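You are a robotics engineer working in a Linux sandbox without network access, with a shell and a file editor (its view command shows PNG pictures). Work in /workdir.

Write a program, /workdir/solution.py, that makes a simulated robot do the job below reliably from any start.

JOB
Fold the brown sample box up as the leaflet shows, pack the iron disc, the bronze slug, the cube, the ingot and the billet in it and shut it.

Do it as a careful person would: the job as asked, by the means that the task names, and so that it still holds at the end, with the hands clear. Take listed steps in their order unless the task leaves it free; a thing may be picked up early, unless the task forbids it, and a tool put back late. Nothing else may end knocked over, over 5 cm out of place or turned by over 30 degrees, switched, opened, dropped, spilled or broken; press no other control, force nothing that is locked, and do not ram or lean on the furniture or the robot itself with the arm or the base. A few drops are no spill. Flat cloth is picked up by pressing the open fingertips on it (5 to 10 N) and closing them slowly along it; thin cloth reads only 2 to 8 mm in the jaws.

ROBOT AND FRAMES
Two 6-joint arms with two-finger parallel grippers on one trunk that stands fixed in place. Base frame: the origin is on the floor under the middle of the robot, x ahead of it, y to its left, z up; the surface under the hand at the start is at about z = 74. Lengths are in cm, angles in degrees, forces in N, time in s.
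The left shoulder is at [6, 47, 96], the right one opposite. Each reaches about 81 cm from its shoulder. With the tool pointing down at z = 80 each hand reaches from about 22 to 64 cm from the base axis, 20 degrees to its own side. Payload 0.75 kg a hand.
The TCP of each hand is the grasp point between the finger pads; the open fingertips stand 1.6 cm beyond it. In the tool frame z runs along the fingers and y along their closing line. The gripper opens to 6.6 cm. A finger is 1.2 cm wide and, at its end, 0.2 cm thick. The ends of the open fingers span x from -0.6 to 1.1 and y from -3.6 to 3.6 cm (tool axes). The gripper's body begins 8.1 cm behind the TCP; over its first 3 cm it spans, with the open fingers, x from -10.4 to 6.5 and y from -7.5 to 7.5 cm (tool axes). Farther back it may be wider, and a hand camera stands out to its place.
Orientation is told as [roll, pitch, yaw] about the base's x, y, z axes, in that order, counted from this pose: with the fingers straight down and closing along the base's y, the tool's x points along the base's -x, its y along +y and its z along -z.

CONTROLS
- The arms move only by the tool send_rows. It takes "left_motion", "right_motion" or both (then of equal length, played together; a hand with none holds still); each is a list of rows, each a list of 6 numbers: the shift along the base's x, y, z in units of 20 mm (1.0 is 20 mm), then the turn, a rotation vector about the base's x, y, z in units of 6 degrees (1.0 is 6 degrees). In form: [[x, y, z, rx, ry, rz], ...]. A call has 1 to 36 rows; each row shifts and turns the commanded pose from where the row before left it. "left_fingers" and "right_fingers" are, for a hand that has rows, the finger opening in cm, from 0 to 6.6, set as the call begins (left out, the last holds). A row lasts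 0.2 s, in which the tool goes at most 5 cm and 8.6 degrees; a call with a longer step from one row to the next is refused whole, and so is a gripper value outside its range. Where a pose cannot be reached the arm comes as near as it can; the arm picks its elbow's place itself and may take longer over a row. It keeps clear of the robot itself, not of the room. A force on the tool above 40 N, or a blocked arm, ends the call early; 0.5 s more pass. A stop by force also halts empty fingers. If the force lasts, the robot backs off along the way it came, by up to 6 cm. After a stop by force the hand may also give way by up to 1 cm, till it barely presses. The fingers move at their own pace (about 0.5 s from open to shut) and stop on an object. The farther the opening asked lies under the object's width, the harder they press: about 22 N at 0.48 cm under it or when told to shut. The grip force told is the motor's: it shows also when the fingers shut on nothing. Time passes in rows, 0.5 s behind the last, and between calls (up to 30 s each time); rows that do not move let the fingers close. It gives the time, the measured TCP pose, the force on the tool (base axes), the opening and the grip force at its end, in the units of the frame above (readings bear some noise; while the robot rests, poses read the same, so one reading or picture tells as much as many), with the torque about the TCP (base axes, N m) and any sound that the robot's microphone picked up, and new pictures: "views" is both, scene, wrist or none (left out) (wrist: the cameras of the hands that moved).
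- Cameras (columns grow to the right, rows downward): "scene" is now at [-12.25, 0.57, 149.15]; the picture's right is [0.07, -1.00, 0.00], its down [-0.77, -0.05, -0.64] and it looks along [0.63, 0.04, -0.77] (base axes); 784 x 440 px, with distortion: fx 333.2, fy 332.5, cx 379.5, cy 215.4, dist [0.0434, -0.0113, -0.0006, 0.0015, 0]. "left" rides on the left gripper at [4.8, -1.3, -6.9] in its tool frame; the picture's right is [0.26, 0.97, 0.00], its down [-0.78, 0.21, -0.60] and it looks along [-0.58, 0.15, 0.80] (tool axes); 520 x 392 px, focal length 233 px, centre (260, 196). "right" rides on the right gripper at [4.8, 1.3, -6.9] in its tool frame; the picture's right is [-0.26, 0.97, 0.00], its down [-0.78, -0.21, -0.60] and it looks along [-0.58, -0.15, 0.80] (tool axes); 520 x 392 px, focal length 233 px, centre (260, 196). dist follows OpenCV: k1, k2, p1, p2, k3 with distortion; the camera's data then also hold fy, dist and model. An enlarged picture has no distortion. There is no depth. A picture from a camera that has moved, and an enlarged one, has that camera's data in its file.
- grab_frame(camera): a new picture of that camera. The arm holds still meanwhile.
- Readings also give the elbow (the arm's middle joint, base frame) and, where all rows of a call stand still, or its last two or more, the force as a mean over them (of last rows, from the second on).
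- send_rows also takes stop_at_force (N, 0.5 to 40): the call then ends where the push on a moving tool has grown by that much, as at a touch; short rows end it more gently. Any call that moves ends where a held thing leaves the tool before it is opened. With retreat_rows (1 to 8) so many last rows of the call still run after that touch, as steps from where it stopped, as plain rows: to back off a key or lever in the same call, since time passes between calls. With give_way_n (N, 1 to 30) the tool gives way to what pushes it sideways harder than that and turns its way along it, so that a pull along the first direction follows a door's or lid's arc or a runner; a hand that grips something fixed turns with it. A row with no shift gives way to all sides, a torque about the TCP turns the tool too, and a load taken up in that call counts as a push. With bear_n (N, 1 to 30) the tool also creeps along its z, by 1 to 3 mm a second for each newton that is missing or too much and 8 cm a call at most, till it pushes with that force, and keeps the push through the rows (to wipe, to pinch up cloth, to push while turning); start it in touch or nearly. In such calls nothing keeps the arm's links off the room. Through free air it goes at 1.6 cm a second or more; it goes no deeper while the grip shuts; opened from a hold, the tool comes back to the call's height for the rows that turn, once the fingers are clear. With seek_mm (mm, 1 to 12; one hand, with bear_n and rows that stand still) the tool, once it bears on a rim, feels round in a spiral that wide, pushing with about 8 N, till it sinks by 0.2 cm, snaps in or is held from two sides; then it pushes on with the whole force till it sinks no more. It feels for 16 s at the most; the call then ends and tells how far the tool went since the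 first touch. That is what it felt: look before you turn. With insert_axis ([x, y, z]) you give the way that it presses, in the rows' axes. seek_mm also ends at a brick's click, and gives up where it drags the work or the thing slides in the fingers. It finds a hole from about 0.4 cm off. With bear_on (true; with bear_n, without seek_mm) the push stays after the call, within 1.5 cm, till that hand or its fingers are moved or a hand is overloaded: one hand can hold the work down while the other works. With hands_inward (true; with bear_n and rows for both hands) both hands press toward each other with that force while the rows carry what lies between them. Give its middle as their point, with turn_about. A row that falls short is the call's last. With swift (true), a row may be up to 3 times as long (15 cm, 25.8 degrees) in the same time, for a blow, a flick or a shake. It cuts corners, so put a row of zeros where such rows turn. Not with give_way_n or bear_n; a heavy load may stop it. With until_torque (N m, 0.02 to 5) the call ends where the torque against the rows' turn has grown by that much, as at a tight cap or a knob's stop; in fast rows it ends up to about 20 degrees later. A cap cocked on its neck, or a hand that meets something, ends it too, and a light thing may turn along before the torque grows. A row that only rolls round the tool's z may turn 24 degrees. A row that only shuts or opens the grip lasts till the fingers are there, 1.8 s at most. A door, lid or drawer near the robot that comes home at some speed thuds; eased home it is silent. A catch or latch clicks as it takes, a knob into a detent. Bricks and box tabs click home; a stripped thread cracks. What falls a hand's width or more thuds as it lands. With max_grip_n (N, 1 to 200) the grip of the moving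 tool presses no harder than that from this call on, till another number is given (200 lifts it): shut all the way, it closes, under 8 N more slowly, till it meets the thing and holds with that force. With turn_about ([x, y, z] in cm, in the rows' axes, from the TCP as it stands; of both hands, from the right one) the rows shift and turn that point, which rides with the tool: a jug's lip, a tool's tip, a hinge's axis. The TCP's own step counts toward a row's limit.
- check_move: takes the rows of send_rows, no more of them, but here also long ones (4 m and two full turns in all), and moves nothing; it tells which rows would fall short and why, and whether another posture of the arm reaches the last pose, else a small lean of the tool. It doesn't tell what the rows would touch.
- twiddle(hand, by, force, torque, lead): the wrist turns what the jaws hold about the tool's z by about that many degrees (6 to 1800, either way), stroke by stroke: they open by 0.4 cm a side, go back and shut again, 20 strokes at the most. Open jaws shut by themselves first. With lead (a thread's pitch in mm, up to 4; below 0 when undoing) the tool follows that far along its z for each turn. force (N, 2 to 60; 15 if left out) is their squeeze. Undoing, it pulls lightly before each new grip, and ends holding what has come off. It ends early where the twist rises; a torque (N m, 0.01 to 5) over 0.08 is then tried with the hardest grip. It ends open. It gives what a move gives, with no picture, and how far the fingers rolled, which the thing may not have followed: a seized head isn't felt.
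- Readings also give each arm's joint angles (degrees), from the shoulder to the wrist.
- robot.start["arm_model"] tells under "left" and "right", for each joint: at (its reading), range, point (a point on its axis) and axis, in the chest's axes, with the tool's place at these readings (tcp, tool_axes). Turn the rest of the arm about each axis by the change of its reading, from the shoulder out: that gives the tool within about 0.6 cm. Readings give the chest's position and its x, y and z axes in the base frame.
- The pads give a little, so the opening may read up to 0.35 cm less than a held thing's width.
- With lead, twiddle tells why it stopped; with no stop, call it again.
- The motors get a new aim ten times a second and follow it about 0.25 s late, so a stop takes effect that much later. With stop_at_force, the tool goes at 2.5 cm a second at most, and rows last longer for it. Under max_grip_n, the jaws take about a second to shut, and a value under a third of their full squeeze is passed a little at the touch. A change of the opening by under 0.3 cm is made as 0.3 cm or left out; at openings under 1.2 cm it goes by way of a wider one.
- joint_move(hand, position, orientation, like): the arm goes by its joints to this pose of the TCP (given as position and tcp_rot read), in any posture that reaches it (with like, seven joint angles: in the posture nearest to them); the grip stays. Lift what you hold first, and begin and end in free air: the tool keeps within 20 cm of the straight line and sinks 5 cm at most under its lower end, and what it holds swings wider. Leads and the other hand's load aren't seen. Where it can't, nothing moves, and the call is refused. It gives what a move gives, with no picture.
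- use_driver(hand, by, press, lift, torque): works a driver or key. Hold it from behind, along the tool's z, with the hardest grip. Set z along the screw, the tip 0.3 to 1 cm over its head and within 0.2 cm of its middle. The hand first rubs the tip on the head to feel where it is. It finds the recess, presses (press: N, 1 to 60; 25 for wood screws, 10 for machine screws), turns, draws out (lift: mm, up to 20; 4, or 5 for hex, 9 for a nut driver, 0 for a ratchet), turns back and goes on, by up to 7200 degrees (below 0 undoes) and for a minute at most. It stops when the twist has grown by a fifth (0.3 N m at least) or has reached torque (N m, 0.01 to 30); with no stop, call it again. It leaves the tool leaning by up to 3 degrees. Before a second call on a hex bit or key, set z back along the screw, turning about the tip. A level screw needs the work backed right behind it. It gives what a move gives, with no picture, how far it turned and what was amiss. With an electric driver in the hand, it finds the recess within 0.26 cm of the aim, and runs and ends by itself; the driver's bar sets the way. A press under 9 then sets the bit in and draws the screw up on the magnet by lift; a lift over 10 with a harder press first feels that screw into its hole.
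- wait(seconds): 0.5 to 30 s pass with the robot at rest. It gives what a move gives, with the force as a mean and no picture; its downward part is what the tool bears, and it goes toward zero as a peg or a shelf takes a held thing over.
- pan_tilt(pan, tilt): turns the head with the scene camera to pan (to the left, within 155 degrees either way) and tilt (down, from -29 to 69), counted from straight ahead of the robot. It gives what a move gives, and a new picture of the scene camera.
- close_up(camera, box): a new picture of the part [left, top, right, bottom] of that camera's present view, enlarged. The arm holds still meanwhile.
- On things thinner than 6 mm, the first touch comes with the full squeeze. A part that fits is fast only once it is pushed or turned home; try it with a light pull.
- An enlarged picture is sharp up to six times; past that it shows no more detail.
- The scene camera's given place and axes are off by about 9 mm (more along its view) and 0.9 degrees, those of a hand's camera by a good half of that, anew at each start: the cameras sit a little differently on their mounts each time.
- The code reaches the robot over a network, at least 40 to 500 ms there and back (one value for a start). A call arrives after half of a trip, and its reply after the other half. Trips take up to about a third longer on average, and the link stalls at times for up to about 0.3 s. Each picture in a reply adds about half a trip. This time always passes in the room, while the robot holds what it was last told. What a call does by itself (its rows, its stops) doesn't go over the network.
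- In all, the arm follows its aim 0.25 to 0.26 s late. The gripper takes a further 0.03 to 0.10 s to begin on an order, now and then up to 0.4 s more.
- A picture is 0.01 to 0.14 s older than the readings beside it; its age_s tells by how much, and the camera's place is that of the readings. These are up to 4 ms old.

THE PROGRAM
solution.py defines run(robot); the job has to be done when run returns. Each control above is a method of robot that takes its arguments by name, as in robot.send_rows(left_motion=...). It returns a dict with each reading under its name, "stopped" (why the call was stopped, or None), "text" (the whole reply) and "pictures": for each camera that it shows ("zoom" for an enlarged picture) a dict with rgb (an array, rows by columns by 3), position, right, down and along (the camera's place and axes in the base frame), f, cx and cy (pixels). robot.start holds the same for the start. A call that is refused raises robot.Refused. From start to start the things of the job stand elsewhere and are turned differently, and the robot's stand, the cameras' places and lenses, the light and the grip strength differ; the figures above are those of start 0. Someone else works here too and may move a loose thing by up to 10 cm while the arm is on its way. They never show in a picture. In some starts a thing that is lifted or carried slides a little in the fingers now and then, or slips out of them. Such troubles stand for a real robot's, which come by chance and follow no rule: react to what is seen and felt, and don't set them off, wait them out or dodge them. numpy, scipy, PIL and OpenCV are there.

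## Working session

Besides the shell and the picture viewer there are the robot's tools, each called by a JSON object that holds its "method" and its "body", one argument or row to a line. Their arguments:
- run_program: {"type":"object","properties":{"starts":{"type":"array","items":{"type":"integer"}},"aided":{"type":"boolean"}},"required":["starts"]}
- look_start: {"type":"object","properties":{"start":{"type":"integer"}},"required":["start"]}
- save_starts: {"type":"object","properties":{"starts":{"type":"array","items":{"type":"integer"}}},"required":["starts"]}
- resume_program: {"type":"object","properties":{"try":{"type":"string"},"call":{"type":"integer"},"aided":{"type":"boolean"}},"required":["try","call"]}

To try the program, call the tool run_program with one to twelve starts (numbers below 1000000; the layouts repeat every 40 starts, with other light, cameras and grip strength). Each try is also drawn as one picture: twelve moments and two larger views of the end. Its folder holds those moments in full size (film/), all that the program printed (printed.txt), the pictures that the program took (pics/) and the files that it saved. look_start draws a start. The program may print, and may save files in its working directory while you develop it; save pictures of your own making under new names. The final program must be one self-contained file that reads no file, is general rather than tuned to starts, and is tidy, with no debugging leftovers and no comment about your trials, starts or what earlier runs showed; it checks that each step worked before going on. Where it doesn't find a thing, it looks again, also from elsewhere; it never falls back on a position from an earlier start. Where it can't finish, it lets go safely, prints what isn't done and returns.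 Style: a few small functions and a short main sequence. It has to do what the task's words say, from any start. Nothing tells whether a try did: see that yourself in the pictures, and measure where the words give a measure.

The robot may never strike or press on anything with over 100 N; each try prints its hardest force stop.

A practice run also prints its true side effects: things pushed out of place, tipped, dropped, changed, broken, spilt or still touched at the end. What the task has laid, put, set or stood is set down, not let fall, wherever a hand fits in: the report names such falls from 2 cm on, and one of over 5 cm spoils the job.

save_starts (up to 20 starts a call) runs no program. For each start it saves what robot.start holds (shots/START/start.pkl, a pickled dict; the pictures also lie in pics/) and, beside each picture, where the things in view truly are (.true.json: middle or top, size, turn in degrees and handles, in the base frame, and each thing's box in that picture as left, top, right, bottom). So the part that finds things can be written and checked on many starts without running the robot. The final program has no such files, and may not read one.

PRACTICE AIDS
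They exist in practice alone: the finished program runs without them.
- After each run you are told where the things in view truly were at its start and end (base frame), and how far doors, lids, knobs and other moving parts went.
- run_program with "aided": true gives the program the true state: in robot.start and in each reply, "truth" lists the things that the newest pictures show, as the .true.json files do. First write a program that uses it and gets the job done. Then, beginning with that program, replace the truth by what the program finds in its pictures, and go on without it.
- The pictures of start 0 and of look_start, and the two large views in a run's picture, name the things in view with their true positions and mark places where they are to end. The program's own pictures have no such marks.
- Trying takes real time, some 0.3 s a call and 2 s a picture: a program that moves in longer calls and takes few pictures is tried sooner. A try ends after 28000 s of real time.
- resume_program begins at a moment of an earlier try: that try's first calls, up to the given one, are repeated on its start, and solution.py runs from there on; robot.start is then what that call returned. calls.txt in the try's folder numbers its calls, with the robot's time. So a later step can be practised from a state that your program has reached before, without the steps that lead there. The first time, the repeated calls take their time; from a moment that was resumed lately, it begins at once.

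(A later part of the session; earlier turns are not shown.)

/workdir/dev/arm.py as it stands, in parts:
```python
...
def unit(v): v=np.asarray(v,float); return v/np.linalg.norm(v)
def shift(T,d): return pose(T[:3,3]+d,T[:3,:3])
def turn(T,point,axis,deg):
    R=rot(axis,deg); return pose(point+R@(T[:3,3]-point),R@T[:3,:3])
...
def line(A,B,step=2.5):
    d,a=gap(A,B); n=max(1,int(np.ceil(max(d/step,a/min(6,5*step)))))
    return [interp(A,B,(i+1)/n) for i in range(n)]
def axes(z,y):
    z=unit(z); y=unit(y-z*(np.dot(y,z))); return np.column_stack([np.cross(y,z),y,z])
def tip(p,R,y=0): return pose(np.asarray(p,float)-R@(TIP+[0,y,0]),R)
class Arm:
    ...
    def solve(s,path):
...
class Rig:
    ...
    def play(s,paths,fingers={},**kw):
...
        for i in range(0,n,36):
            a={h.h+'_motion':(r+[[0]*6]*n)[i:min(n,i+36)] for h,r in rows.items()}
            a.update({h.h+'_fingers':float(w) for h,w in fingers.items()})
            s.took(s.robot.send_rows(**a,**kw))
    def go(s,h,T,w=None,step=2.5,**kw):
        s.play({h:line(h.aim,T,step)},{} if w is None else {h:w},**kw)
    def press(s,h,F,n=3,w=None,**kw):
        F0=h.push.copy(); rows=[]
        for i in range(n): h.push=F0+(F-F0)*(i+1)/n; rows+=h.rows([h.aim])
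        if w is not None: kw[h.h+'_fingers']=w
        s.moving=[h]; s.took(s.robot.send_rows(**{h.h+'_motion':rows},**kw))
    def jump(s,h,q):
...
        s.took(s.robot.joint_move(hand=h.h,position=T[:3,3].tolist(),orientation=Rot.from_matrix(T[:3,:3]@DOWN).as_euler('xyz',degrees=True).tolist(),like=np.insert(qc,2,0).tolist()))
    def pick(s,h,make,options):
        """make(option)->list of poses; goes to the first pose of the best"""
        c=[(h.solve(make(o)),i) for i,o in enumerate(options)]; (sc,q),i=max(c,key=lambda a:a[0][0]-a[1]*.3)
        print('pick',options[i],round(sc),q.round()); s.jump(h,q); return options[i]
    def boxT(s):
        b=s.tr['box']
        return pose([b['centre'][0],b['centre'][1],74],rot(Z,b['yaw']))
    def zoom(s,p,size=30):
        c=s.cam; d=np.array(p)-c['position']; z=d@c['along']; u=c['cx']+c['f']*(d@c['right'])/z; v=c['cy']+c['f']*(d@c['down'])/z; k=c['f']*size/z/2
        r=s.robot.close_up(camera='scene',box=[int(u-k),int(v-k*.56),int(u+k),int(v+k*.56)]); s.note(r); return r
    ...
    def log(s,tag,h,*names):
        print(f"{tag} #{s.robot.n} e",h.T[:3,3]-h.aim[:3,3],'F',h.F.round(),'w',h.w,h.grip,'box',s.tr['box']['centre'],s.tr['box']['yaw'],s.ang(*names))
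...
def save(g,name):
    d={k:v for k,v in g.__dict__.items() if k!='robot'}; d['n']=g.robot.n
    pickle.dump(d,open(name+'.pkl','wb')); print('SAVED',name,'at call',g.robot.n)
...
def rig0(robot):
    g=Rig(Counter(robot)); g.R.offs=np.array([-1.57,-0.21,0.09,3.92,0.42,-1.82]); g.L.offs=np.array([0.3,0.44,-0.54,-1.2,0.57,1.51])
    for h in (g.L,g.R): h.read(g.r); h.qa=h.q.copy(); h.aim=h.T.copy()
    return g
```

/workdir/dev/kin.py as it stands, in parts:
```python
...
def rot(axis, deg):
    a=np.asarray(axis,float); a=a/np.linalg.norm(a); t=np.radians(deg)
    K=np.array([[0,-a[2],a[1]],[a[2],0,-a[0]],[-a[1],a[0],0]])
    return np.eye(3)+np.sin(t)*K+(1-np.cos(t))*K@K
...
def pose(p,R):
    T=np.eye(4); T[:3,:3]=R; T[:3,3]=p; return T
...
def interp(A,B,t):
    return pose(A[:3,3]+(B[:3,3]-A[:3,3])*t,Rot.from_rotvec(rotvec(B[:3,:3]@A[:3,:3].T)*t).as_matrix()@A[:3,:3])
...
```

{"method": "run_program", "body": {
  "starts": [0],
  "aided": true
}}

```text
start 0: the program ran to its end; ended at 106 s after 54 calls; force stops 0; side effects: none; picture: runs/029_start0/film.png
truly, at the start (base frame, cm): brown sample box middle [40.3, -19.9, 74.1], turned -179.0 degrees; iron disc middle [47.8, 10.4, 75.9], turned -101.0 degrees; brown sample box inside top [40.3, -20.1, 74.3], turned -179.0 degrees; bronze slug middle [43.4, 18.3, 75.9], turned -94.0 degrees; cube middle [39.4, 10.2, 76.0], turned -87.0 degrees; ingot middle [35.0, 18.1, 75.9], turned -80.0 degrees; billet middle [31.0, 10.0, 75.9], turned -73.0 degrees; round robin board middle [39.2, 14.2, 74.5], turned -89.0 degrees; brown sample box inner wall middle [40.1, -4.4, 74.1], turned to 0.0 degrees (shut 90.0, open 0.0); brown sample box right side middle [28.9, -20.1, 74.1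], turned to 0.0 degrees (shut 90.0, open 0.0); brown sample box right front ear middle [28.7, -9.4, 74.1], turned to -0.0 degrees (shut 90.0, open 0.0); brown sample box wall top middle [40.1, -6.9, 74.1], turned to -0.0 degrees (shut 90.0, open 0.0); brown sample box front wall middle [40.1, -9.5, 74.1], turned to -0.0 degrees (shut 90.0, open 0.0); brown sample box right back ear middle [29.0, -30.5, 74.1], turned to 0.0 degrees (shut 90.0, open 0.0); brown sample box back wall middle [40.4, -30.4, 74.1], turned to -0.0 degrees (shut 90.0, open 0.0); brown sample box left side middle [51.7, -19.8, 74.1], turned to 0.0 degrees (shut 90.0, open 0.0)
truly, at the end (base frame, cm): brown sample box middle [40.3, -19.1, 74.2], turned -180.0 degrees; iron disc middle [47.8, 10.4, 75.9], turned -101.0 degrees; brown sample box inside top [40.3, -19.3, 74.3], turned -180.0 degrees; bronze slug middle [43.4, 18.3, 75.9], turned -94.0 degrees; cube middle [39.4, 10.2, 76.0], turned -87.0 degrees; ingot middle [35.0, 18.1, 75.9], turned -80.0 degrees; billet middle [31.0, 10.0, 75.9], turned -73.0 degrees; brown sample box left back ear middle [51.8, -29.4, 74.2], turned to 0.0 degrees (shut 90.0, open 0.0); brown sample box left lid wing middle [50.9, -39.6, 74.2], turned to 0.1 degrees (shut 90.0, open 0.0); brown sample box left side middle [51.7, -19.0, 74.2], turned to 0.0 degrees (shut 90.0, open 0.0); sample box leaflet middle [75.5, -30.9, 87.3], turned -101.0 degrees; brown sample box back wall middle [40.4, -29.5, 74.2], turned to -0.0 degrees (shut 90.0, open 0.0); brown sample box lid middle [40.4, -39.4, 74.1], turned to 0.0 degrees (shut 90.0, open 0.0); brown sample box left front ear middle [51.6, -8.3, 74.2], turned to 0.0 degrees (shut 90.0, open 0.0); brown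 sample box lid flap middle [40.5, -48.9, 74.2], turned to 0.1 degrees (shut 90.0, open 0.0); round robin board middle [39.2, 14.2, 74.5], turned -89.0 degrees
truly, parts that move: brown sample box inner wall turns from 90 (shut) to 0 (open) degrees: 0 at the start, 0 to 0 on the way, 0 at the end; brown sample box right side turns from 90 (shut) to 0 (open) degrees: 0 at the start, 0 to 0 on the way, 0 at the end; brown sample box right front ear turns from 90 (shut) to 0 (open) degrees: -0 at the start, -0 to -0 on the way, -0 at the end; brown sample box wall top turns from 90 (shut) to 0 (open) degrees: -0 at the start, -0 to -0 on the way, -0 at the end; brown sample box front wall turns from 90 (shut) to 0 (open) degrees: -0 at the start, -0 to -0 on the way, -0 at the end; brown sample box right back ear turns from 90 (shut) to 0 (open) degrees: 0 at the start, 0 to 0 on the way, 0 at the end; brown sample box back wall turns from 90 (shut) to 0 (open) degrees: -0 at the start, -0 to -0 on the way, -0 at the end; brown sample box left side turns from 90 (shut) to 0 (open) degrees: 0 at the start, 0 to 0 on the way, 0 at the end
pick 0 24 [ 11.  18. 119.   0.  44.  11.]
card [[ 5.6   5.2   4.8   4.4   4.    4.4   4.8   5.2 ]
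 [ 5.74  5.47  5.21  4.6   4.41  4.71  5.09  5.05]
 [ 3.    6.1   7.9   4.7   8.8   8.2   6.2   6.2 ]
 [24.7  24.3  20.5  22.2  21.2  20.7  19.5  19.9 ]]
 slide [ 0.3  -8.1  18.2  -0.8  -3.4  -7.6  18.8  -0.87] [40.0, -18.3, 74.2]
 slide [-4.6   5.4  29.    0.4  -1.1  11.1  24.6   0.79] [40.1, -18.5, 74.2]
 slide [ 0.2  -4.9  14.1  -0.48 -3.   -8.9  18.6  -0.76] [40.1, -18.1, 74.2]
 slide [-4.8   7.2  29.1   0.48 -0.3   9.5  24.6   0.85] [40.2, -18.3, 74.1]
pick 0 22 [16. 48. 64.  0. 68. 16.]
table [[ 5.6   5.2   4.8   4.4   4.    4.4   4.8   5.2 ]
 [ 5.93  5.55  4.9   4.79  4.1   4.41  4.71  5.13]
 [ 6.3   8.5   2.5   8.4   2.1   0.4   0.    0.  ]
 [20.2  21.6  21.4  21.9  20.9  18.4  20.4  18.9 ]]
 slide [ -6.7   -9.9   22.1   -1.8  -12.7  -14.2   22.7   -2.45] [40.3, -19.1, 74.2]
 slide [-2.1  -5.4  26.1  -1.1   2.7  -1.2  23.3  -0.49] [40.3, -19.1, 74.2]
 slide [ -7.1  -11.8   18.9   -1.8  -11.8  -14.4   22.8   -2.41] [40.3, -19.1, 74.2]
 slide [ 0.7  -4.4  24.   -1.13 -0.3  -1.1  23.   -0.48] [40.3, -19.1, 74.2]
air [-8.7 -3.3  1. ] -0.11922640854805877
air [ 8.   2.8 -1.8] -0.023481682380989355
```

```bash
cd /workdir
cat > dev/ops.py <<'E'
from arm import *
def apply(T,p): return T[:3,:3]@np.asarray(p,float)+T[:3,3]
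def flat(x,y,yaw,z=74): return pose([x,y,z],rot(Z,yaw))
def lift(g,h,dz=8,**kw): g.go(h,shift(h.aim,dz*Z),**kw)
def park(g,h):
    s=1 if h is g.L else -1; T=pose([30,s*42,104],axes(-Z,Y)); g.jump(h,h.solve([T])[1])
def slide(g,h,A,B,spots,P,mu,w):
    """press at one of the spots (poses in the thing's frame) and take the thing from A to B"""
    n=len(line(A@spots[0],B@spots[0],3))
    way=lambda S,n:[interp(A,B,t)@S for t in np.linspace(0,1,n+1)]
    i=g.pick(h,lambda i:[shift(A@spots[i],8*Z)]+way(spots[i],n),list(range(len(spots)))); S=spots[i]
    g.go(h,shift(A@S,Z),w=w);g.go(h,A@S,step=.4);g.press(h,-P*Z)
    d=(B@S-A@S)[:3,3]; h.push=-P*Z+mu*P*unit(d)
    g.play({h:way(S,3*n)});g.log('slid',h)
    h.aim=pose(np.r_[h.T[:2,3],h.aim[2,3]],h.T[:3,:3]);g.press(h,-P*Z);g.press(h,0*Z);lift(g,h,1,step=.4);lift(g,h)
def look(g,*p,size=35): g.zoom(apply(g.boxT(),p or (0,0,0)),size); return g.boxT()
def ear_pinch(g,h,s,top=45):
    B=look(g); name='right side' if s>0 else 'left side'; out=s*B[:3,0]
    def P(o,x,z,roll,w):
        return tip(apply(B,(s*x,9.6,z)),rot(np.cross(out,Z),roll)@axes(-Z,o[0]*out)@rot(Y,o[1]),-o[0]*w/2)
    def inner(t):
        p=apply(np.linalg.inv(B)@h.T,TIP-[0,o[0]*h.w/2,0]); print(t,np.array([s*p[0],p[2],h.w,h.grip,h.F[2]]))
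    o=g.pick(h,lambda o:[P(o,9,8,0,5)]+[P(o,9,0,a,4) for a in range(0,top+1,9)],[(k,l) for l in (0,12,-12) for k in (1,-1)])
    g.go(h,P(o,9.25,1.5,-2.5,4.8),w=4.8,max_grip_n=200);g.go(h,P(o,9.25,.25,-2.5,4.8),step=.4);g.press(h,-6*Z);inner('press')
    g.go(h,P(o,9.45,.2,-2.5,4),w=0,max_grip_n=7,step=.06);inner('close')
    h.push=-15*Z;g.go(h,P(o,9.45,0,.5,4),step=.1);inner('seat')
    h.push=-5*Z;g.go(h,h.aim,w=0,max_grip_n=200);inner('grip')
    T=h.aim; g.play({h:[turn(T,apply(B,(s*9.15,0,.14)),np.cross(out,Z),a) for a in np.linspace(0,top,14)]});look(g);g.log('top',h,name)
    h.push=0*Z;g.play({h:[turn(T,apply(B,(s*9.15,0,.14)),np.cross(out,Z),a) for a in np.linspace(top,top-22,6)]})
    g.go(h,h.aim,w=4.5);g.go(h,shift(h.aim,-3*h.aim[:3,2]),step=.7);lift(g,h);look(g);g.log('free',h,name)
E
cat > solution.py <<'E'
import sys; sys.path.insert(0,'/workdir/dev')
from ops import *
def run(robot):
    g=rig0(robot); R=g.R; L=g.L
    park(g,R)
    b=g.tr['round robin board'];A=flat(*b['centre'][:2],b['yaw'],75);print(b)
    slide(g,L,A,shift(A,[5,12,0]),[tip([0,0,0],axes(-Z,k*Y)) for k in (1,-1)] if b['size'][1]>20 else [tip([0,0,0],axes(-Z,k*X)) for k in (1,-1)],22,.6,6.6)
    g.zoom([42,15,75],40);print(g.tr['round robin board'])
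    park(g,L)
    slide(g,R,look(g),flat(42,-14,170),[tip([x,10.4,.29],axes(-Z,k*Y)) for k in (1,-1) for x in (8,-8)],12,.32,6.2)
    look(g);g.log('b',R)
    slide(g,R,look(g),flat(42,-14,180),[tip([x,10.4,.29],axes(-Z,k*Y)) for k in (1,-1) for x in (8,-8)],12,.32,6.2)
    look(g);g.log('b',R);save(g,'placed')
    ear_pinch(g,R,1);ear_pinch(g,R,-1);save(g,'a')
E
```

```text
(no output)
```

{"method": "run_program", "body": {
  "starts": [0],
  "aided": true
}}

```text
start 0: the program ran to its end; ended at 93 s after 64 calls; force stops 0; side effects: samples tray was pushed out of place; picture: runs/030_start0/film.png
truly, at the start (base frame, cm): brown sample box middle [40.3, -19.9, 74.1], turned -179.0 degrees; iron disc middle [47.8, 10.4, 75.9], turned -101.0 degrees; brown sample box inside top [40.3, -20.1, 74.3], turned -179.0 degrees; bronze slug middle [43.4, 18.3, 75.9], turned -94.0 degrees; cube middle [39.4, 10.2, 76.0], turned -87.0 degrees; ingot middle [35.0, 18.1, 75.9], turned -80.0 degrees; billet middle [31.0, 10.0, 75.9], turned -73.0 degrees; round robin board middle [39.2, 14.2, 74.5], turned -89.0 degrees; brown sample box inner wall middle [40.1, -4.4, 74.1], turned to 0.0 degrees (shut 90.0, open 0.0); brown sample box right side middle [28.9, -20.1, 74.1], turned to 0.0 degrees (shut 90.0, open 0.0); brown sample box right front ear middle [28.7, -9.4, 74.1], turned to -0.0 degrees (shut 90.0, open 0.0); brown sample box wall top middle [40.1, -6.9, 74.1], turned to -0.0 degrees (shut 90.0, open 0.0); brown sample box front wall middle [40.1, -9.5, 74.1], turned to -0.0 degrees (shut 90.0, open 0.0); brown sample box right back ear middle [29.0, -30.5, 74.1], turned to 0.0 degrees (shut 90.0, open 0.0); brown sample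 box back wall middle [40.4, -30.4, 74.1], turned to -0.0 degrees (shut 90.0, open 0.0); brown sample box left side middle [51.7, -19.8, 74.1], turned to 0.0 degrees (shut 90.0, open 0.0)
truly, at the end (base frame, cm): brown sample box middle [41.5, -14.1, 74.2], turned 180.0 degrees; iron disc middle [53.1, 23.4, 75.9], turned -97.0 degrees; brown sample box inside top [41.5, -14.3, 74.3], turned 180.0 degrees; bronze slug middle [48.2, 31.0, 75.9], turned -90.0 degrees; cube middle [44.8, 22.7, 76.0], turned -83.0 degrees; ingot middle [39.8, 30.6, 75.9], turned -76.0 degrees; billet middle [36.4, 21.9, 75.9], turned -69.0 degrees; brown sample box left back ear middle [52.8, -24.5, 74.9], turned to -0.6 degrees (shut 90.0, open 0.0); brown sample box left side middle [52.8, -14.2, 74.9], turned to 19.3 degrees (shut 90.0, open 0.0); brown sample box back wall middle [41.5, -24.5, 74.2], turned to -0.4 degrees (shut 90.0, open 0.0); brown sample box left lid wing middle [51.9, -34.8, 74.2], turned to 0.2 degrees (shut 90.0, open 0.0); brown sample box lid middle [41.4, -34.4, 74.1], turned to 0.3 degrees (shut 90.0, open 0.0); brown sample box left front ear middle [52.9, -3.5, 74.9], turned to 0.2 degrees (shut 90.0, open 0.0); brown sample box right back ear middle [30.2, -24.4, 74.9], turned to -0.1 degrees (shut 90.0, open 0.0); brown sample box front wall middle [41.6, -3.7, 74.2], turned to 0.4 degrees (shut 90.0, open 0.0); sample box leaflet middle [75.5, -30.9, 87.3], turned -101.0 degrees
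truly, parts that move: brown sample box inner wall turns from 90 (shut) to 0 (open) degrees: 0 at the start, 0 to 0 on the way, 0 at the end; brown sample box right side turns from 90 (shut) to 0 (open) degrees: 0 at the start, 0 to 42.8 on the way, 18.9 at the end; brown sample box right front ear turns from 90 (shut) to 0 (open) degrees: -0 at the start, -0 to -0 on the way, -0 at the end; brown sample box wall top turns from 90 (shut) to 0 (open) degrees: -0 at the start, -0 to -0 on the way, -0 at the end; brown sample box front wall turns from 90 (shut) to 0 (open) degrees: -0 at the start, -0 to 0.6 on the way, 0.4 at the end; brown sample box right back ear turns from 90 (shut) to 0 (open) degrees: 0 at the start, -3.3 to 2 on the way, -0.1 at the end; brown sample box back wall turns from 90 (shut) to 0 (open) degrees: -0 at the start, -0.7 to 0.1 on the way, -0.4 at the end; brown sample box left side turns from 90 (shut) to 0 (open) degrees: 0 at the start, 0 to 43.4 on the way, 19.3 at the end
{'name': 'round robin board', 'centre': [39.2, 14.2, 74.5], 'size': [16.0, 24.0, 1.0], 'yaw': -89.0, 'tilt': 0, 'foot_top_z': [74.0, 75.0]}
pick 0 24 [ 45.  31.  87.  -0.  62. -44.]
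slid #6 e [ 0.26  1.07 -0.24] F [-0. -9. 21.] w 6.54 0.2 box [40.3, -19.9, 74.1] -179.0 
{'name': 'round robin board', 'centre': [44.3, 26.7, 74.5], 'size': [16.0, 24.0, 1.0], 'yaw': -85.0, 'tilt': 0, 'foot_top_z': [74.0, 75.0]}
pick 3 24 [21. 30. 90.  0. 60. 20.]
slid #18 e [-0.38 -0.24 -0.03] F [-3. -9. 15.] w 6.08 0.1 box [40.9, -15.4, 74.1] 176.0 
b #23 e [-0.08  0.13 -0.05] F [-1.  0. -3.] w 6.19 0.1 box [40.8, -15.4, 74.2] 176.0 
pick 3 25 [26. 32. 87.  0. 61. 30.]
slid #29 e [-0.32 -0.3  -0.02] F [-8. -8. 17.] w 6.23 0.6 box [41.7, -14.2, 74.1] 179.0 
b #34 e [-0.08  0.15 -0.11] F [-2. -0. -2.] w 6.19 0.1 box [41.7, -14.2, 74.2] 179.0 
SAVED placed at call 34
pick (1, 0) 22 [ 45.  12. 121.  -0.  47. -44.]
press [ 9.28  0.25  4.79  0.   16.7 ]
close [ 9.45  0.27  4.22  5.9  11.3 ]
seat [ 9.47  0.29  4.22  5.8  19.4 ]
grip [ 9.8   0.01  3.84 21.9   8.6 ]
top #44 e [-0.15 -0.17 -0.1 ] F [-7. -4. 12.] w 3.84 21.8 box [41.7, -14.2, 74.2] 180.0 right side=42.8
free #49 e [ 0.16  0.   -0.02] F [-1. -0. -3.] w 4.52 0.2 box [42.3, -14.1, 74.2] 179.0 right side=19.0
pick (-1, 12) 15 [ 30.  49.  57. -10.  81. -56.]
press [ 9.27  0.33  4.86  0.2  16.8 ]
close [ 9.38  0.33  4.14  6.2  16.9 ]
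seat [ 9.39  0.32  4.1   5.6  23.5 ]
grip [ 9.49  0.11  3.84 22.2  16.7 ]
top #59 e [0.01 0.16 0.  ] F [-1. -0. 11.] w 3.84 22.4 box [42.2, -14.0, 74.2] 179.0 left side=43.4
free #64 e [-0.13  0.1  -0.15] F [-1. -1. -3.] w 4.52 0.0 box [41.5, -14.1, 74.2] 180.0 left side=19.3
SAVED a at call 64
```

```bash
cd /workdir && ls dev runs | head -80 && cat dev/arm.py
```

```text
dev:
__pycache__
an1.py
an2.py
an3.py
an4.py
an5.py
arm.py
cal.pkl
cal0.py
carve.npy
carve.py
kin.py
mot.py
ops.py
plot.py
top.py
vis.py

runs:
002_start0
003_start0
004_start0
004_start5
005_start0
006_start0
006_start10
006_start4
007_start0
008_start0
009_start0
010_start0
011_start0
012_start0
013_start0
014_start0
015_start0
016_start0
017_start0
018_start0
019_start0
019_start4
020_start0
021_start0
022_start0
023_start0
024_start0
025_start0
026_start0
027_start0
028_start0
029_start0
030_start0
import pickle
from kin import *
np.set_printoptions(precision=2,suppress=True,linewidth=170)
X,Y,Z=np.eye(3); TIP=np.array([.35,0,1.7])
STIFF=np.array([2.5,6,6,1.2,2.5,.3])
def unit(v): v=np.asarray(v,float); return v/np.linalg.norm(v)
def shift(T,d): return pose(T[:3,3]+d,T[:3,:3])
def turn(T,point,axis,deg):
    R=rot(axis,deg); return pose(point+R@(T[:3,3]-point),R@T[:3,:3])
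def gap(A,B): return np.linalg.norm(A[:3,3]-B[:3,3]),np.degrees(np.linalg.norm(rotvec(A[:3,:3]@B[:3,:3].T)))
def line(A,B,step=2.5):
    d,a=gap(A,B); n=max(1,int(np.ceil(max(d/step,a/min(6,5*step)))))
    return [interp(A,B,(i+1)/n) for i in range(n)]
def axes(z,y):
    z=unit(z); y=unit(y-z*(np.dot(y,z))); return np.column_stack([np.cross(y,z),y,z])
def tip(p,R,y=0): return pose(np.asarray(p,float)-R@(TIP+[0,y,0]),R)
class Arm:
    def __init__(s,r,h):
        s.h=h; s.offs=np.zeros(6); s.kin=Kin(r,h); s.q=s.kin.q0.copy(); s.read(r); s.cmd=s.T.copy(); s.side=np.zeros(6); s.aim=s.T.copy(); s.qa=s.q.copy(); s.trim=np.zeros(6); s.push=np.zeros(3)
    def read(s,r):
        q,_=s.kin.ik(read_pose(r,s.h),np.array(r[s.h+'_joint angles'])[JOINTS]); s.q=q+s.offs; s.T=s.kin.fk(s.q); s.w=r[s.h+'_gripper_width']; s.F=np.array(r[s.h+'_ft_force']); s.grip=r[s.h+'_finger_force']
    def order(s,q):
        T,J,P=s.kin.fk(q,True); d=np.linalg.norm((P[4]-P[0])[:2])
        s.side=np.clip(s.side+(q-s.qa)/0.15,-1,1); s.qa=q; s.aim=T
        sag=np.array([0,.2+.0235*d,.37,0,-.1,0])-np.r_[0,0,0,.02*J[2,3],0,0]
        band=np.array([.18,.55+.0135*d,.5,.22,.33,.2])
        tau=J[:3].T@s.push/100; load=np.clip(tau/(.15*STIFF),-1,1); s.side=np.clip(s.side*(1-abs(load))+load,-1,1)
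        return q-s.offs-sag+band*s.side+s.trim+tau/STIFF
    def rows(s,path):
        out=[]
        for T in path:
            q,e=s.kin.ik(T,s.qa)
            if e>0.3: print('unreachable',s.h,T[:3,3],round(e,1),q)
            C=s.kin.fk(s.order(q)); n=int(max(gap(s.cmd,C)[0]/4.8,gap(s.cmd,C)[1]/8.4))+1
            out+=[(np.array(row(s.cmd,C))/n).tolist()]*n; s.cmd=C
        return out
    def solve(s,path):
        best=(-1e9,None)
        for r4,r5,r6 in ((0,60,-120),(0,60,0),(0,60,120),(0,-40,-90),(0,-40,90)):
            d=path[0][:3,3]-s.kin.pt[0]; q=np.r_[s.kin.q0[0]+np.degrees(np.arctan2(d[1],d[0])-np.arctan2(*(s.kin.T0[:3,3]-s.kin.pt[0])[1::-1]))*s.kin.ax[0,2],20,100,r4,r5,r6]
            Q=[];m=25
            for T in path:
                q,e=s.kin.ik(T,q,40); Q.append(q)
                m=min(m,(q-s.kin.lim[:,0]).min(),(s.kin.lim[:,1]-q).min(),abs(q[4])-10,q[2]-30,25-e*200)
                if m<best[0]-1: break
            sc=m-np.abs(Q[0]-s.qa).max()/100
            if sc>best[0]: best=(sc,Q[0])
        return best
class Rig:
    def __init__(s,robot):
        s.robot=robot; s.r=robot.start; s.L=Arm(s.r,'left'); s.R=Arm(s.r,'right'); s.tr={}; s.note(s.r); s.cam=s.r['pictures']['scene']
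    def note(s,r):
        for t in r.get('truth',[]): s.tr[t['name'].replace('brown sample box','').strip() or 'box']=t
    def took(s,r):
        s.r=r; s.note(r); s.L.read(r); s.R.read(r)
        if r['stopped']:
            print('STOP',r['stopped'][:90])
            for h in s.moving: h.cmd=read_pose(r,h.h); h.qa=h.q.copy(); h.aim=h.T.copy()
        for l in r['text'].split('\n'):
            if 'sound' in l or 'click' in l or 'heard' in l: print(l)
    def play(s,paths,fingers={},**kw):
        s.moving=list(paths); rows={h:h.rows(p) for h,p in paths.items()}; n=max(map(len,rows.values()))
        for i in range(0,n,36):
            a={h.h+'_motion':(r+[[0]*6]*n)[i:min(n,i+36)] for h,r in rows.items()}
            a.update({h.h+'_fingers':float(w) for h,w in fingers.items()})
            s.took(s.robot.send_rows(**a,**kw))
    def go(s,h,T,w=None,step=2.5,**kw):
        s.play({h:line(h.aim,T,step)},{} if w is None else {h:w},**kw)
    def press(s,h,F,n=3,w=None,**kw):
        F0=h.push.copy(); rows=[]
        for i in range(n): h.push=F0+(F-F0)*(i+1)/n; rows+=h.rows([h.aim])
        if w is not None: kw[h.h+'_fingers']=w
        s.moving=[h]; s.took(s.robot.send_rows(**{h.h+'_motion':rows},**kw))
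    def jump(s,h,q):
        s.moving=[h]; qc=h.order(q); T=h.kin.fk(qc); h.cmd=T
        s.took(s.robot.joint_move(hand=h.h,position=T[:3,3].tolist(),orientation=Rot.from_matrix(T[:3,:3]@DOWN).as_euler('xyz',degrees=True).tolist(),like=np.insert(qc,2,0).tolist()))
    def pick(s,h,make,options):
        """make(option)->list of poses; goes to the first pose of the best"""
        c=[(h.solve(make(o)),i) for i,o in enumerate(options)]; (sc,q),i=max(c,key=lambda a:a[0][0]-a[1]*.3)
        print('pick',options[i],round(sc),q.round()); s.jump(h,q); return options[i]
    def boxT(s):
        b=s.tr['box']
        return pose([b['centre'][0],b['centre'][1],74],rot(Z,b['yaw']))
    def zoom(s,p,size=30):
        c=s.cam; d=np.array(p)-c['position']; z=d@c['along']; u=c['cx']+c['f']*(d@c['right'])/z; v=c['cy']+c['f']*(d@c['down'])/z; k=c['f']*size/z/2
        r=s.robot.close_up(camera='scene',box=[int(u-k),int(v-k*.56),int(u+k),int(v+k*.56)]); s.note(r); return r
    def ang(s,*names): return ' '.join(f"{n}={s.tr[n]['now']}" for n in names if n in s.tr)
    def log(s,tag,h,*names):
        print(f"{tag} #{s.robot.n} e",h.T[:3,3]-h.aim[:3,3],'F',h.F.round(),'w',h.w,h.grip,'box',s.tr['box']['centre'],s.tr['box']['yaw'],s.ang(*names))
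class Counter:
    def __init__(s,robot,n=0): s.__dict__.update(robot=robot,n=n,start=robot.start,Refused=robot.Refused)
    def __getattr__(s,k):
        f=getattr(s.robot,k)
        def call(**a):
            r=f(**a); s.n+=1; return r
        return call
def save(g,name):
    d={k:v for k,v in g.__dict__.items() if k!='robot'}; d['n']=g.robot.n
    pickle.dump(d,open(name+'.pkl','wb')); print('SAVED',name,'at call',g.robot.n)
def load(robot,path):
    g=Rig.__new__(Rig); g.__dict__.update(pickle.load(open('/workdir/runs/'+path+'.pkl','rb'))); g.robot=Counter(robot,g.n); return g
def rig0(robot):
    g=Rig(Counter(robot)); g.R.offs=np.array([-1.57,-0.21,0.09,3.92,0.42,-1.82]); g.L.offs=np.array([0.3,0.44,-0.54,-1.2,0.57,1.51])
    for h in (g.L,g.R): h.read(g.r); h.qa=h.q.copy(); h.aim=h.T.copy()
    return g
```

```bash
cd /workdir && cat dev/kin.py dev/ops.py solution.py
```

```text
import numpy as np
from scipy.spatial.transform import Rotation as Rot
DOWN = np.diag([-1.0, 1.0, -1.0])
JOINTS = [0, 1, 3, 4, 5, 6]
def rot(axis, deg):
    a=np.asarray(axis,float); a=a/np.linalg.norm(a); t=np.radians(deg)
    K=np.array([[0,-a[2],a[1]],[a[2],0,-a[0]],[-a[1],a[0],0]])
    return np.eye(3)+np.sin(t)*K+(1-np.cos(t))*K@K
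def rotvec(R): return Rot.from_matrix(R).as_rotvec()
def pose(p,R):
    T=np.eye(4); T[:3,:3]=R; T[:3,3]=p; return T
def read_pose(r,h):
    return pose(r[h+'_position'],Rot.from_euler('xyz',r[h+'_tcp_rot'],degrees=True).as_matrix()@DOWN)
class Kin:
    def __init__(s,start,h):
        m=start['arm_model'][h]; c=np.array(start['chest position'])
        s.q0=np.array(m['at'])[JOINTS]; s.lim=np.array(m['range'])[JOINTS]
        s.pt=np.array(m['point'])[JOINTS]+c; s.ax=np.array(m['axis'])[JOINTS]
        s.ax/=np.linalg.norm(s.ax,axis=1)[:,None]
        s.T0=pose(np.array(m['tcp'])+c,Rot.from_matrix(np.array(m['tool_axes']).T).as_matrix())
    def fk(s,q,full=False):
        T=np.eye(4); P=[];A=[]
        for p,a,d in zip(s.pt,s.ax,q-s.q0):
            P.append(T[:3,:3]@p+T[:3,3]); A.append(T[:3,:3]@a)
            R=rot(a,d); T=T@pose(p-R@p,R)
        T=T@s.T0
        if not full: return T
        P=np.array(P);A=np.array(A)
        return T,np.vstack([np.cross(A,T[:3,3]-P).T,A.T]),P
    def ik(s,T,q,n=30):
        q=np.array(q,float); W=np.array([1,1,1,20,20,20.])
        for i in range(n):
            C,J,_=s.fk(q,True)
            e=np.r_[T[:3,3]-C[:3,3],rotvec(T[:3,:3]@C[:3,:3].T)]*W
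            if np.abs(e).max()<2e-3: break
            J=J*W[:,None]
            d=np.degrees(np.linalg.solve(J.T@J+0.3*np.eye(6),J.T@e))
            q=np.clip(q+d*min(1,25/np.abs(d).max()),s.lim[:,0],s.lim[:,1])
        return q,np.linalg.norm(e)
def interp(A,B,t):
    return pose(A[:3,3]+(B[:3,3]-A[:3,3])*t,Rot.from_rotvec(rotvec(B[:3,:3]@A[:3,:3].T)*t).as_matrix()@A[:3,:3])
def row(A,B):
    return np.r_[(B[:3,3]-A[:3,3])/2,np.degrees(rotvec(B[:3,:3]@A[:3,:3].T))/6].tolist()
from arm import *
def apply(T,p): return T[:3,:3]@np.asarray(p,float)+T[:3,3]
def flat(x,y,yaw,z=74): return pose([x,y,z],rot(Z,yaw))
def lift(g,h,dz=8,**kw): g.go(h,shift(h.aim,dz*Z),**kw)
def park(g,h):
    s=1 if h is g.L else -1; T=pose([30,s*42,104],axes(-Z,Y)); g.jump(h,h.solve([T])[1])
def slide(g,h,A,B,spots,P,mu,w):
    """press at one of the spots (poses in the thing's frame) and take the thing from A to B"""
    n=len(line(A@spots[0],B@spots[0],3))
    way=lambda S,n:[interp(A,B,t)@S for t in np.linspace(0,1,n+1)]
    i=g.pick(h,lambda i:[shift(A@spots[i],8*Z)]+way(spots[i],n),list(range(len(spots)))); S=spots[i]
    g.go(h,shift(A@S,Z),w=w);g.go(h,A@S,step=.4);g.press(h,-P*Z)
    d=(B@S-A@S)[:3,3]; h.push=-P*Z+mu*P*unit(d)
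    g.play({h:way(S,3*n)});g.log('slid',h)
    h.aim=pose(np.r_[h.T[:2,3],h.aim[2,3]],h.T[:3,:3]);g.press(h,-P*Z);g.press(h,0*Z);lift(g,h,1,step=.4);lift(g,h)
def look(g,*p,size=35): g.zoom(apply(g.boxT(),p or (0,0,0)),size); return g.boxT()
def ear_pinch(g,h,s,top=45):
    B=look(g); name='right side' if s>0 else 'left side'; out=s*B[:3,0]
    def P(o,x,z,roll,w):
        return tip(apply(B,(s*x,9.6,z)),rot(np.cross(out,Z),roll)@axes(-Z,o[0]*out)@rot(Y,o[1]),-o[0]*w/2)
    def inner(t):
        p=apply(np.linalg.inv(B)@h.T,TIP-[0,o[0]*h.w/2,0]); print(t,np.array([s*p[0],p[2],h.w,h.grip,h.F[2]]))
    o=g.pick(h,lambda o:[P(o,9,8,0,5)]+[P(o,9,0,a,4) for a in range(0,top+1,9)],[(k,l) for l in (0,12,-12) for k in (1,-1)])
    g.go(h,P(o,9.25,1.5,-2.5,4.8),w=4.8,max_grip_n=200);g.go(h,P(o,9.25,.25,-2.5,4.8),step=.4);g.press(h,-6*Z);inner('press')
    g.go(h,P(o,9.45,.2,-2.5,4),w=0,max_grip_n=7,step=.06);inner('close')
    h.push=-15*Z;g.go(h,P(o,9.45,0,.5,4),step=.1);inner('seat')
    h.push=-5*Z;g.go(h,h.aim,w=0,max_grip_n=200);inner('grip')
    T=h.aim; g.play({h:[turn(T,apply(B,(s*9.15,0,.14)),np.cross(out,Z),a) for a in np.linspace(0,top,14)]});look(g);g.log('top',h,name)
    h.push=0*Z;g.play({h:[turn(T,apply(B,(s*9.15,0,.14)),np.cross(out,Z),a) for a in np.linspace(top,top-22,6)]})
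    g.go(h,h.aim,w=4.5);g.go(h,shift(h.aim,-3*h.aim[:3,2]),step=.7);lift(g,h);look(g);g.log('free',h,name)
import sys; sys.path.insert(0,'/workdir/dev')
from ops import *
def run(robot):
    g=rig0(robot); R=g.R; L=g.L
    park(g,R)
    b=g.tr['round robin board'];A=flat(*b['centre'][:2],b['yaw'],75);print(b)
    slide(g,L,A,shift(A,[5,12,0]),[tip([0,0,0],axes(-Z,k*Y)) for k in (1,-1)] if b['size'][1]>20 else [tip([0,0,0],axes(-Z,k*X)) for k in (1,-1)],22,.6,6.6)
    g.zoom([42,15,75],40);print(g.tr['round robin board'])
    park(g,L)
    slide(g,R,look(g),flat(42,-14,170),[tip([x,10.4,.29],axes(-Z,k*Y)) for k in (1,-1) for x in (8,-8)],12,.32,6.2)
    look(g);g.log('b',R)
    slide(g,R,look(g),flat(42,-14,180),[tip([x,10.4,.29],axes(-Z,k*Y)) for k in (1,-1) for x in (8,-8)],12,.32,6.2)
    look(g);g.log('b',R);save(g,'placed')
    ear_pinch(g,R,1);ear_pinch(g,R,-1);save(g,'a')
```

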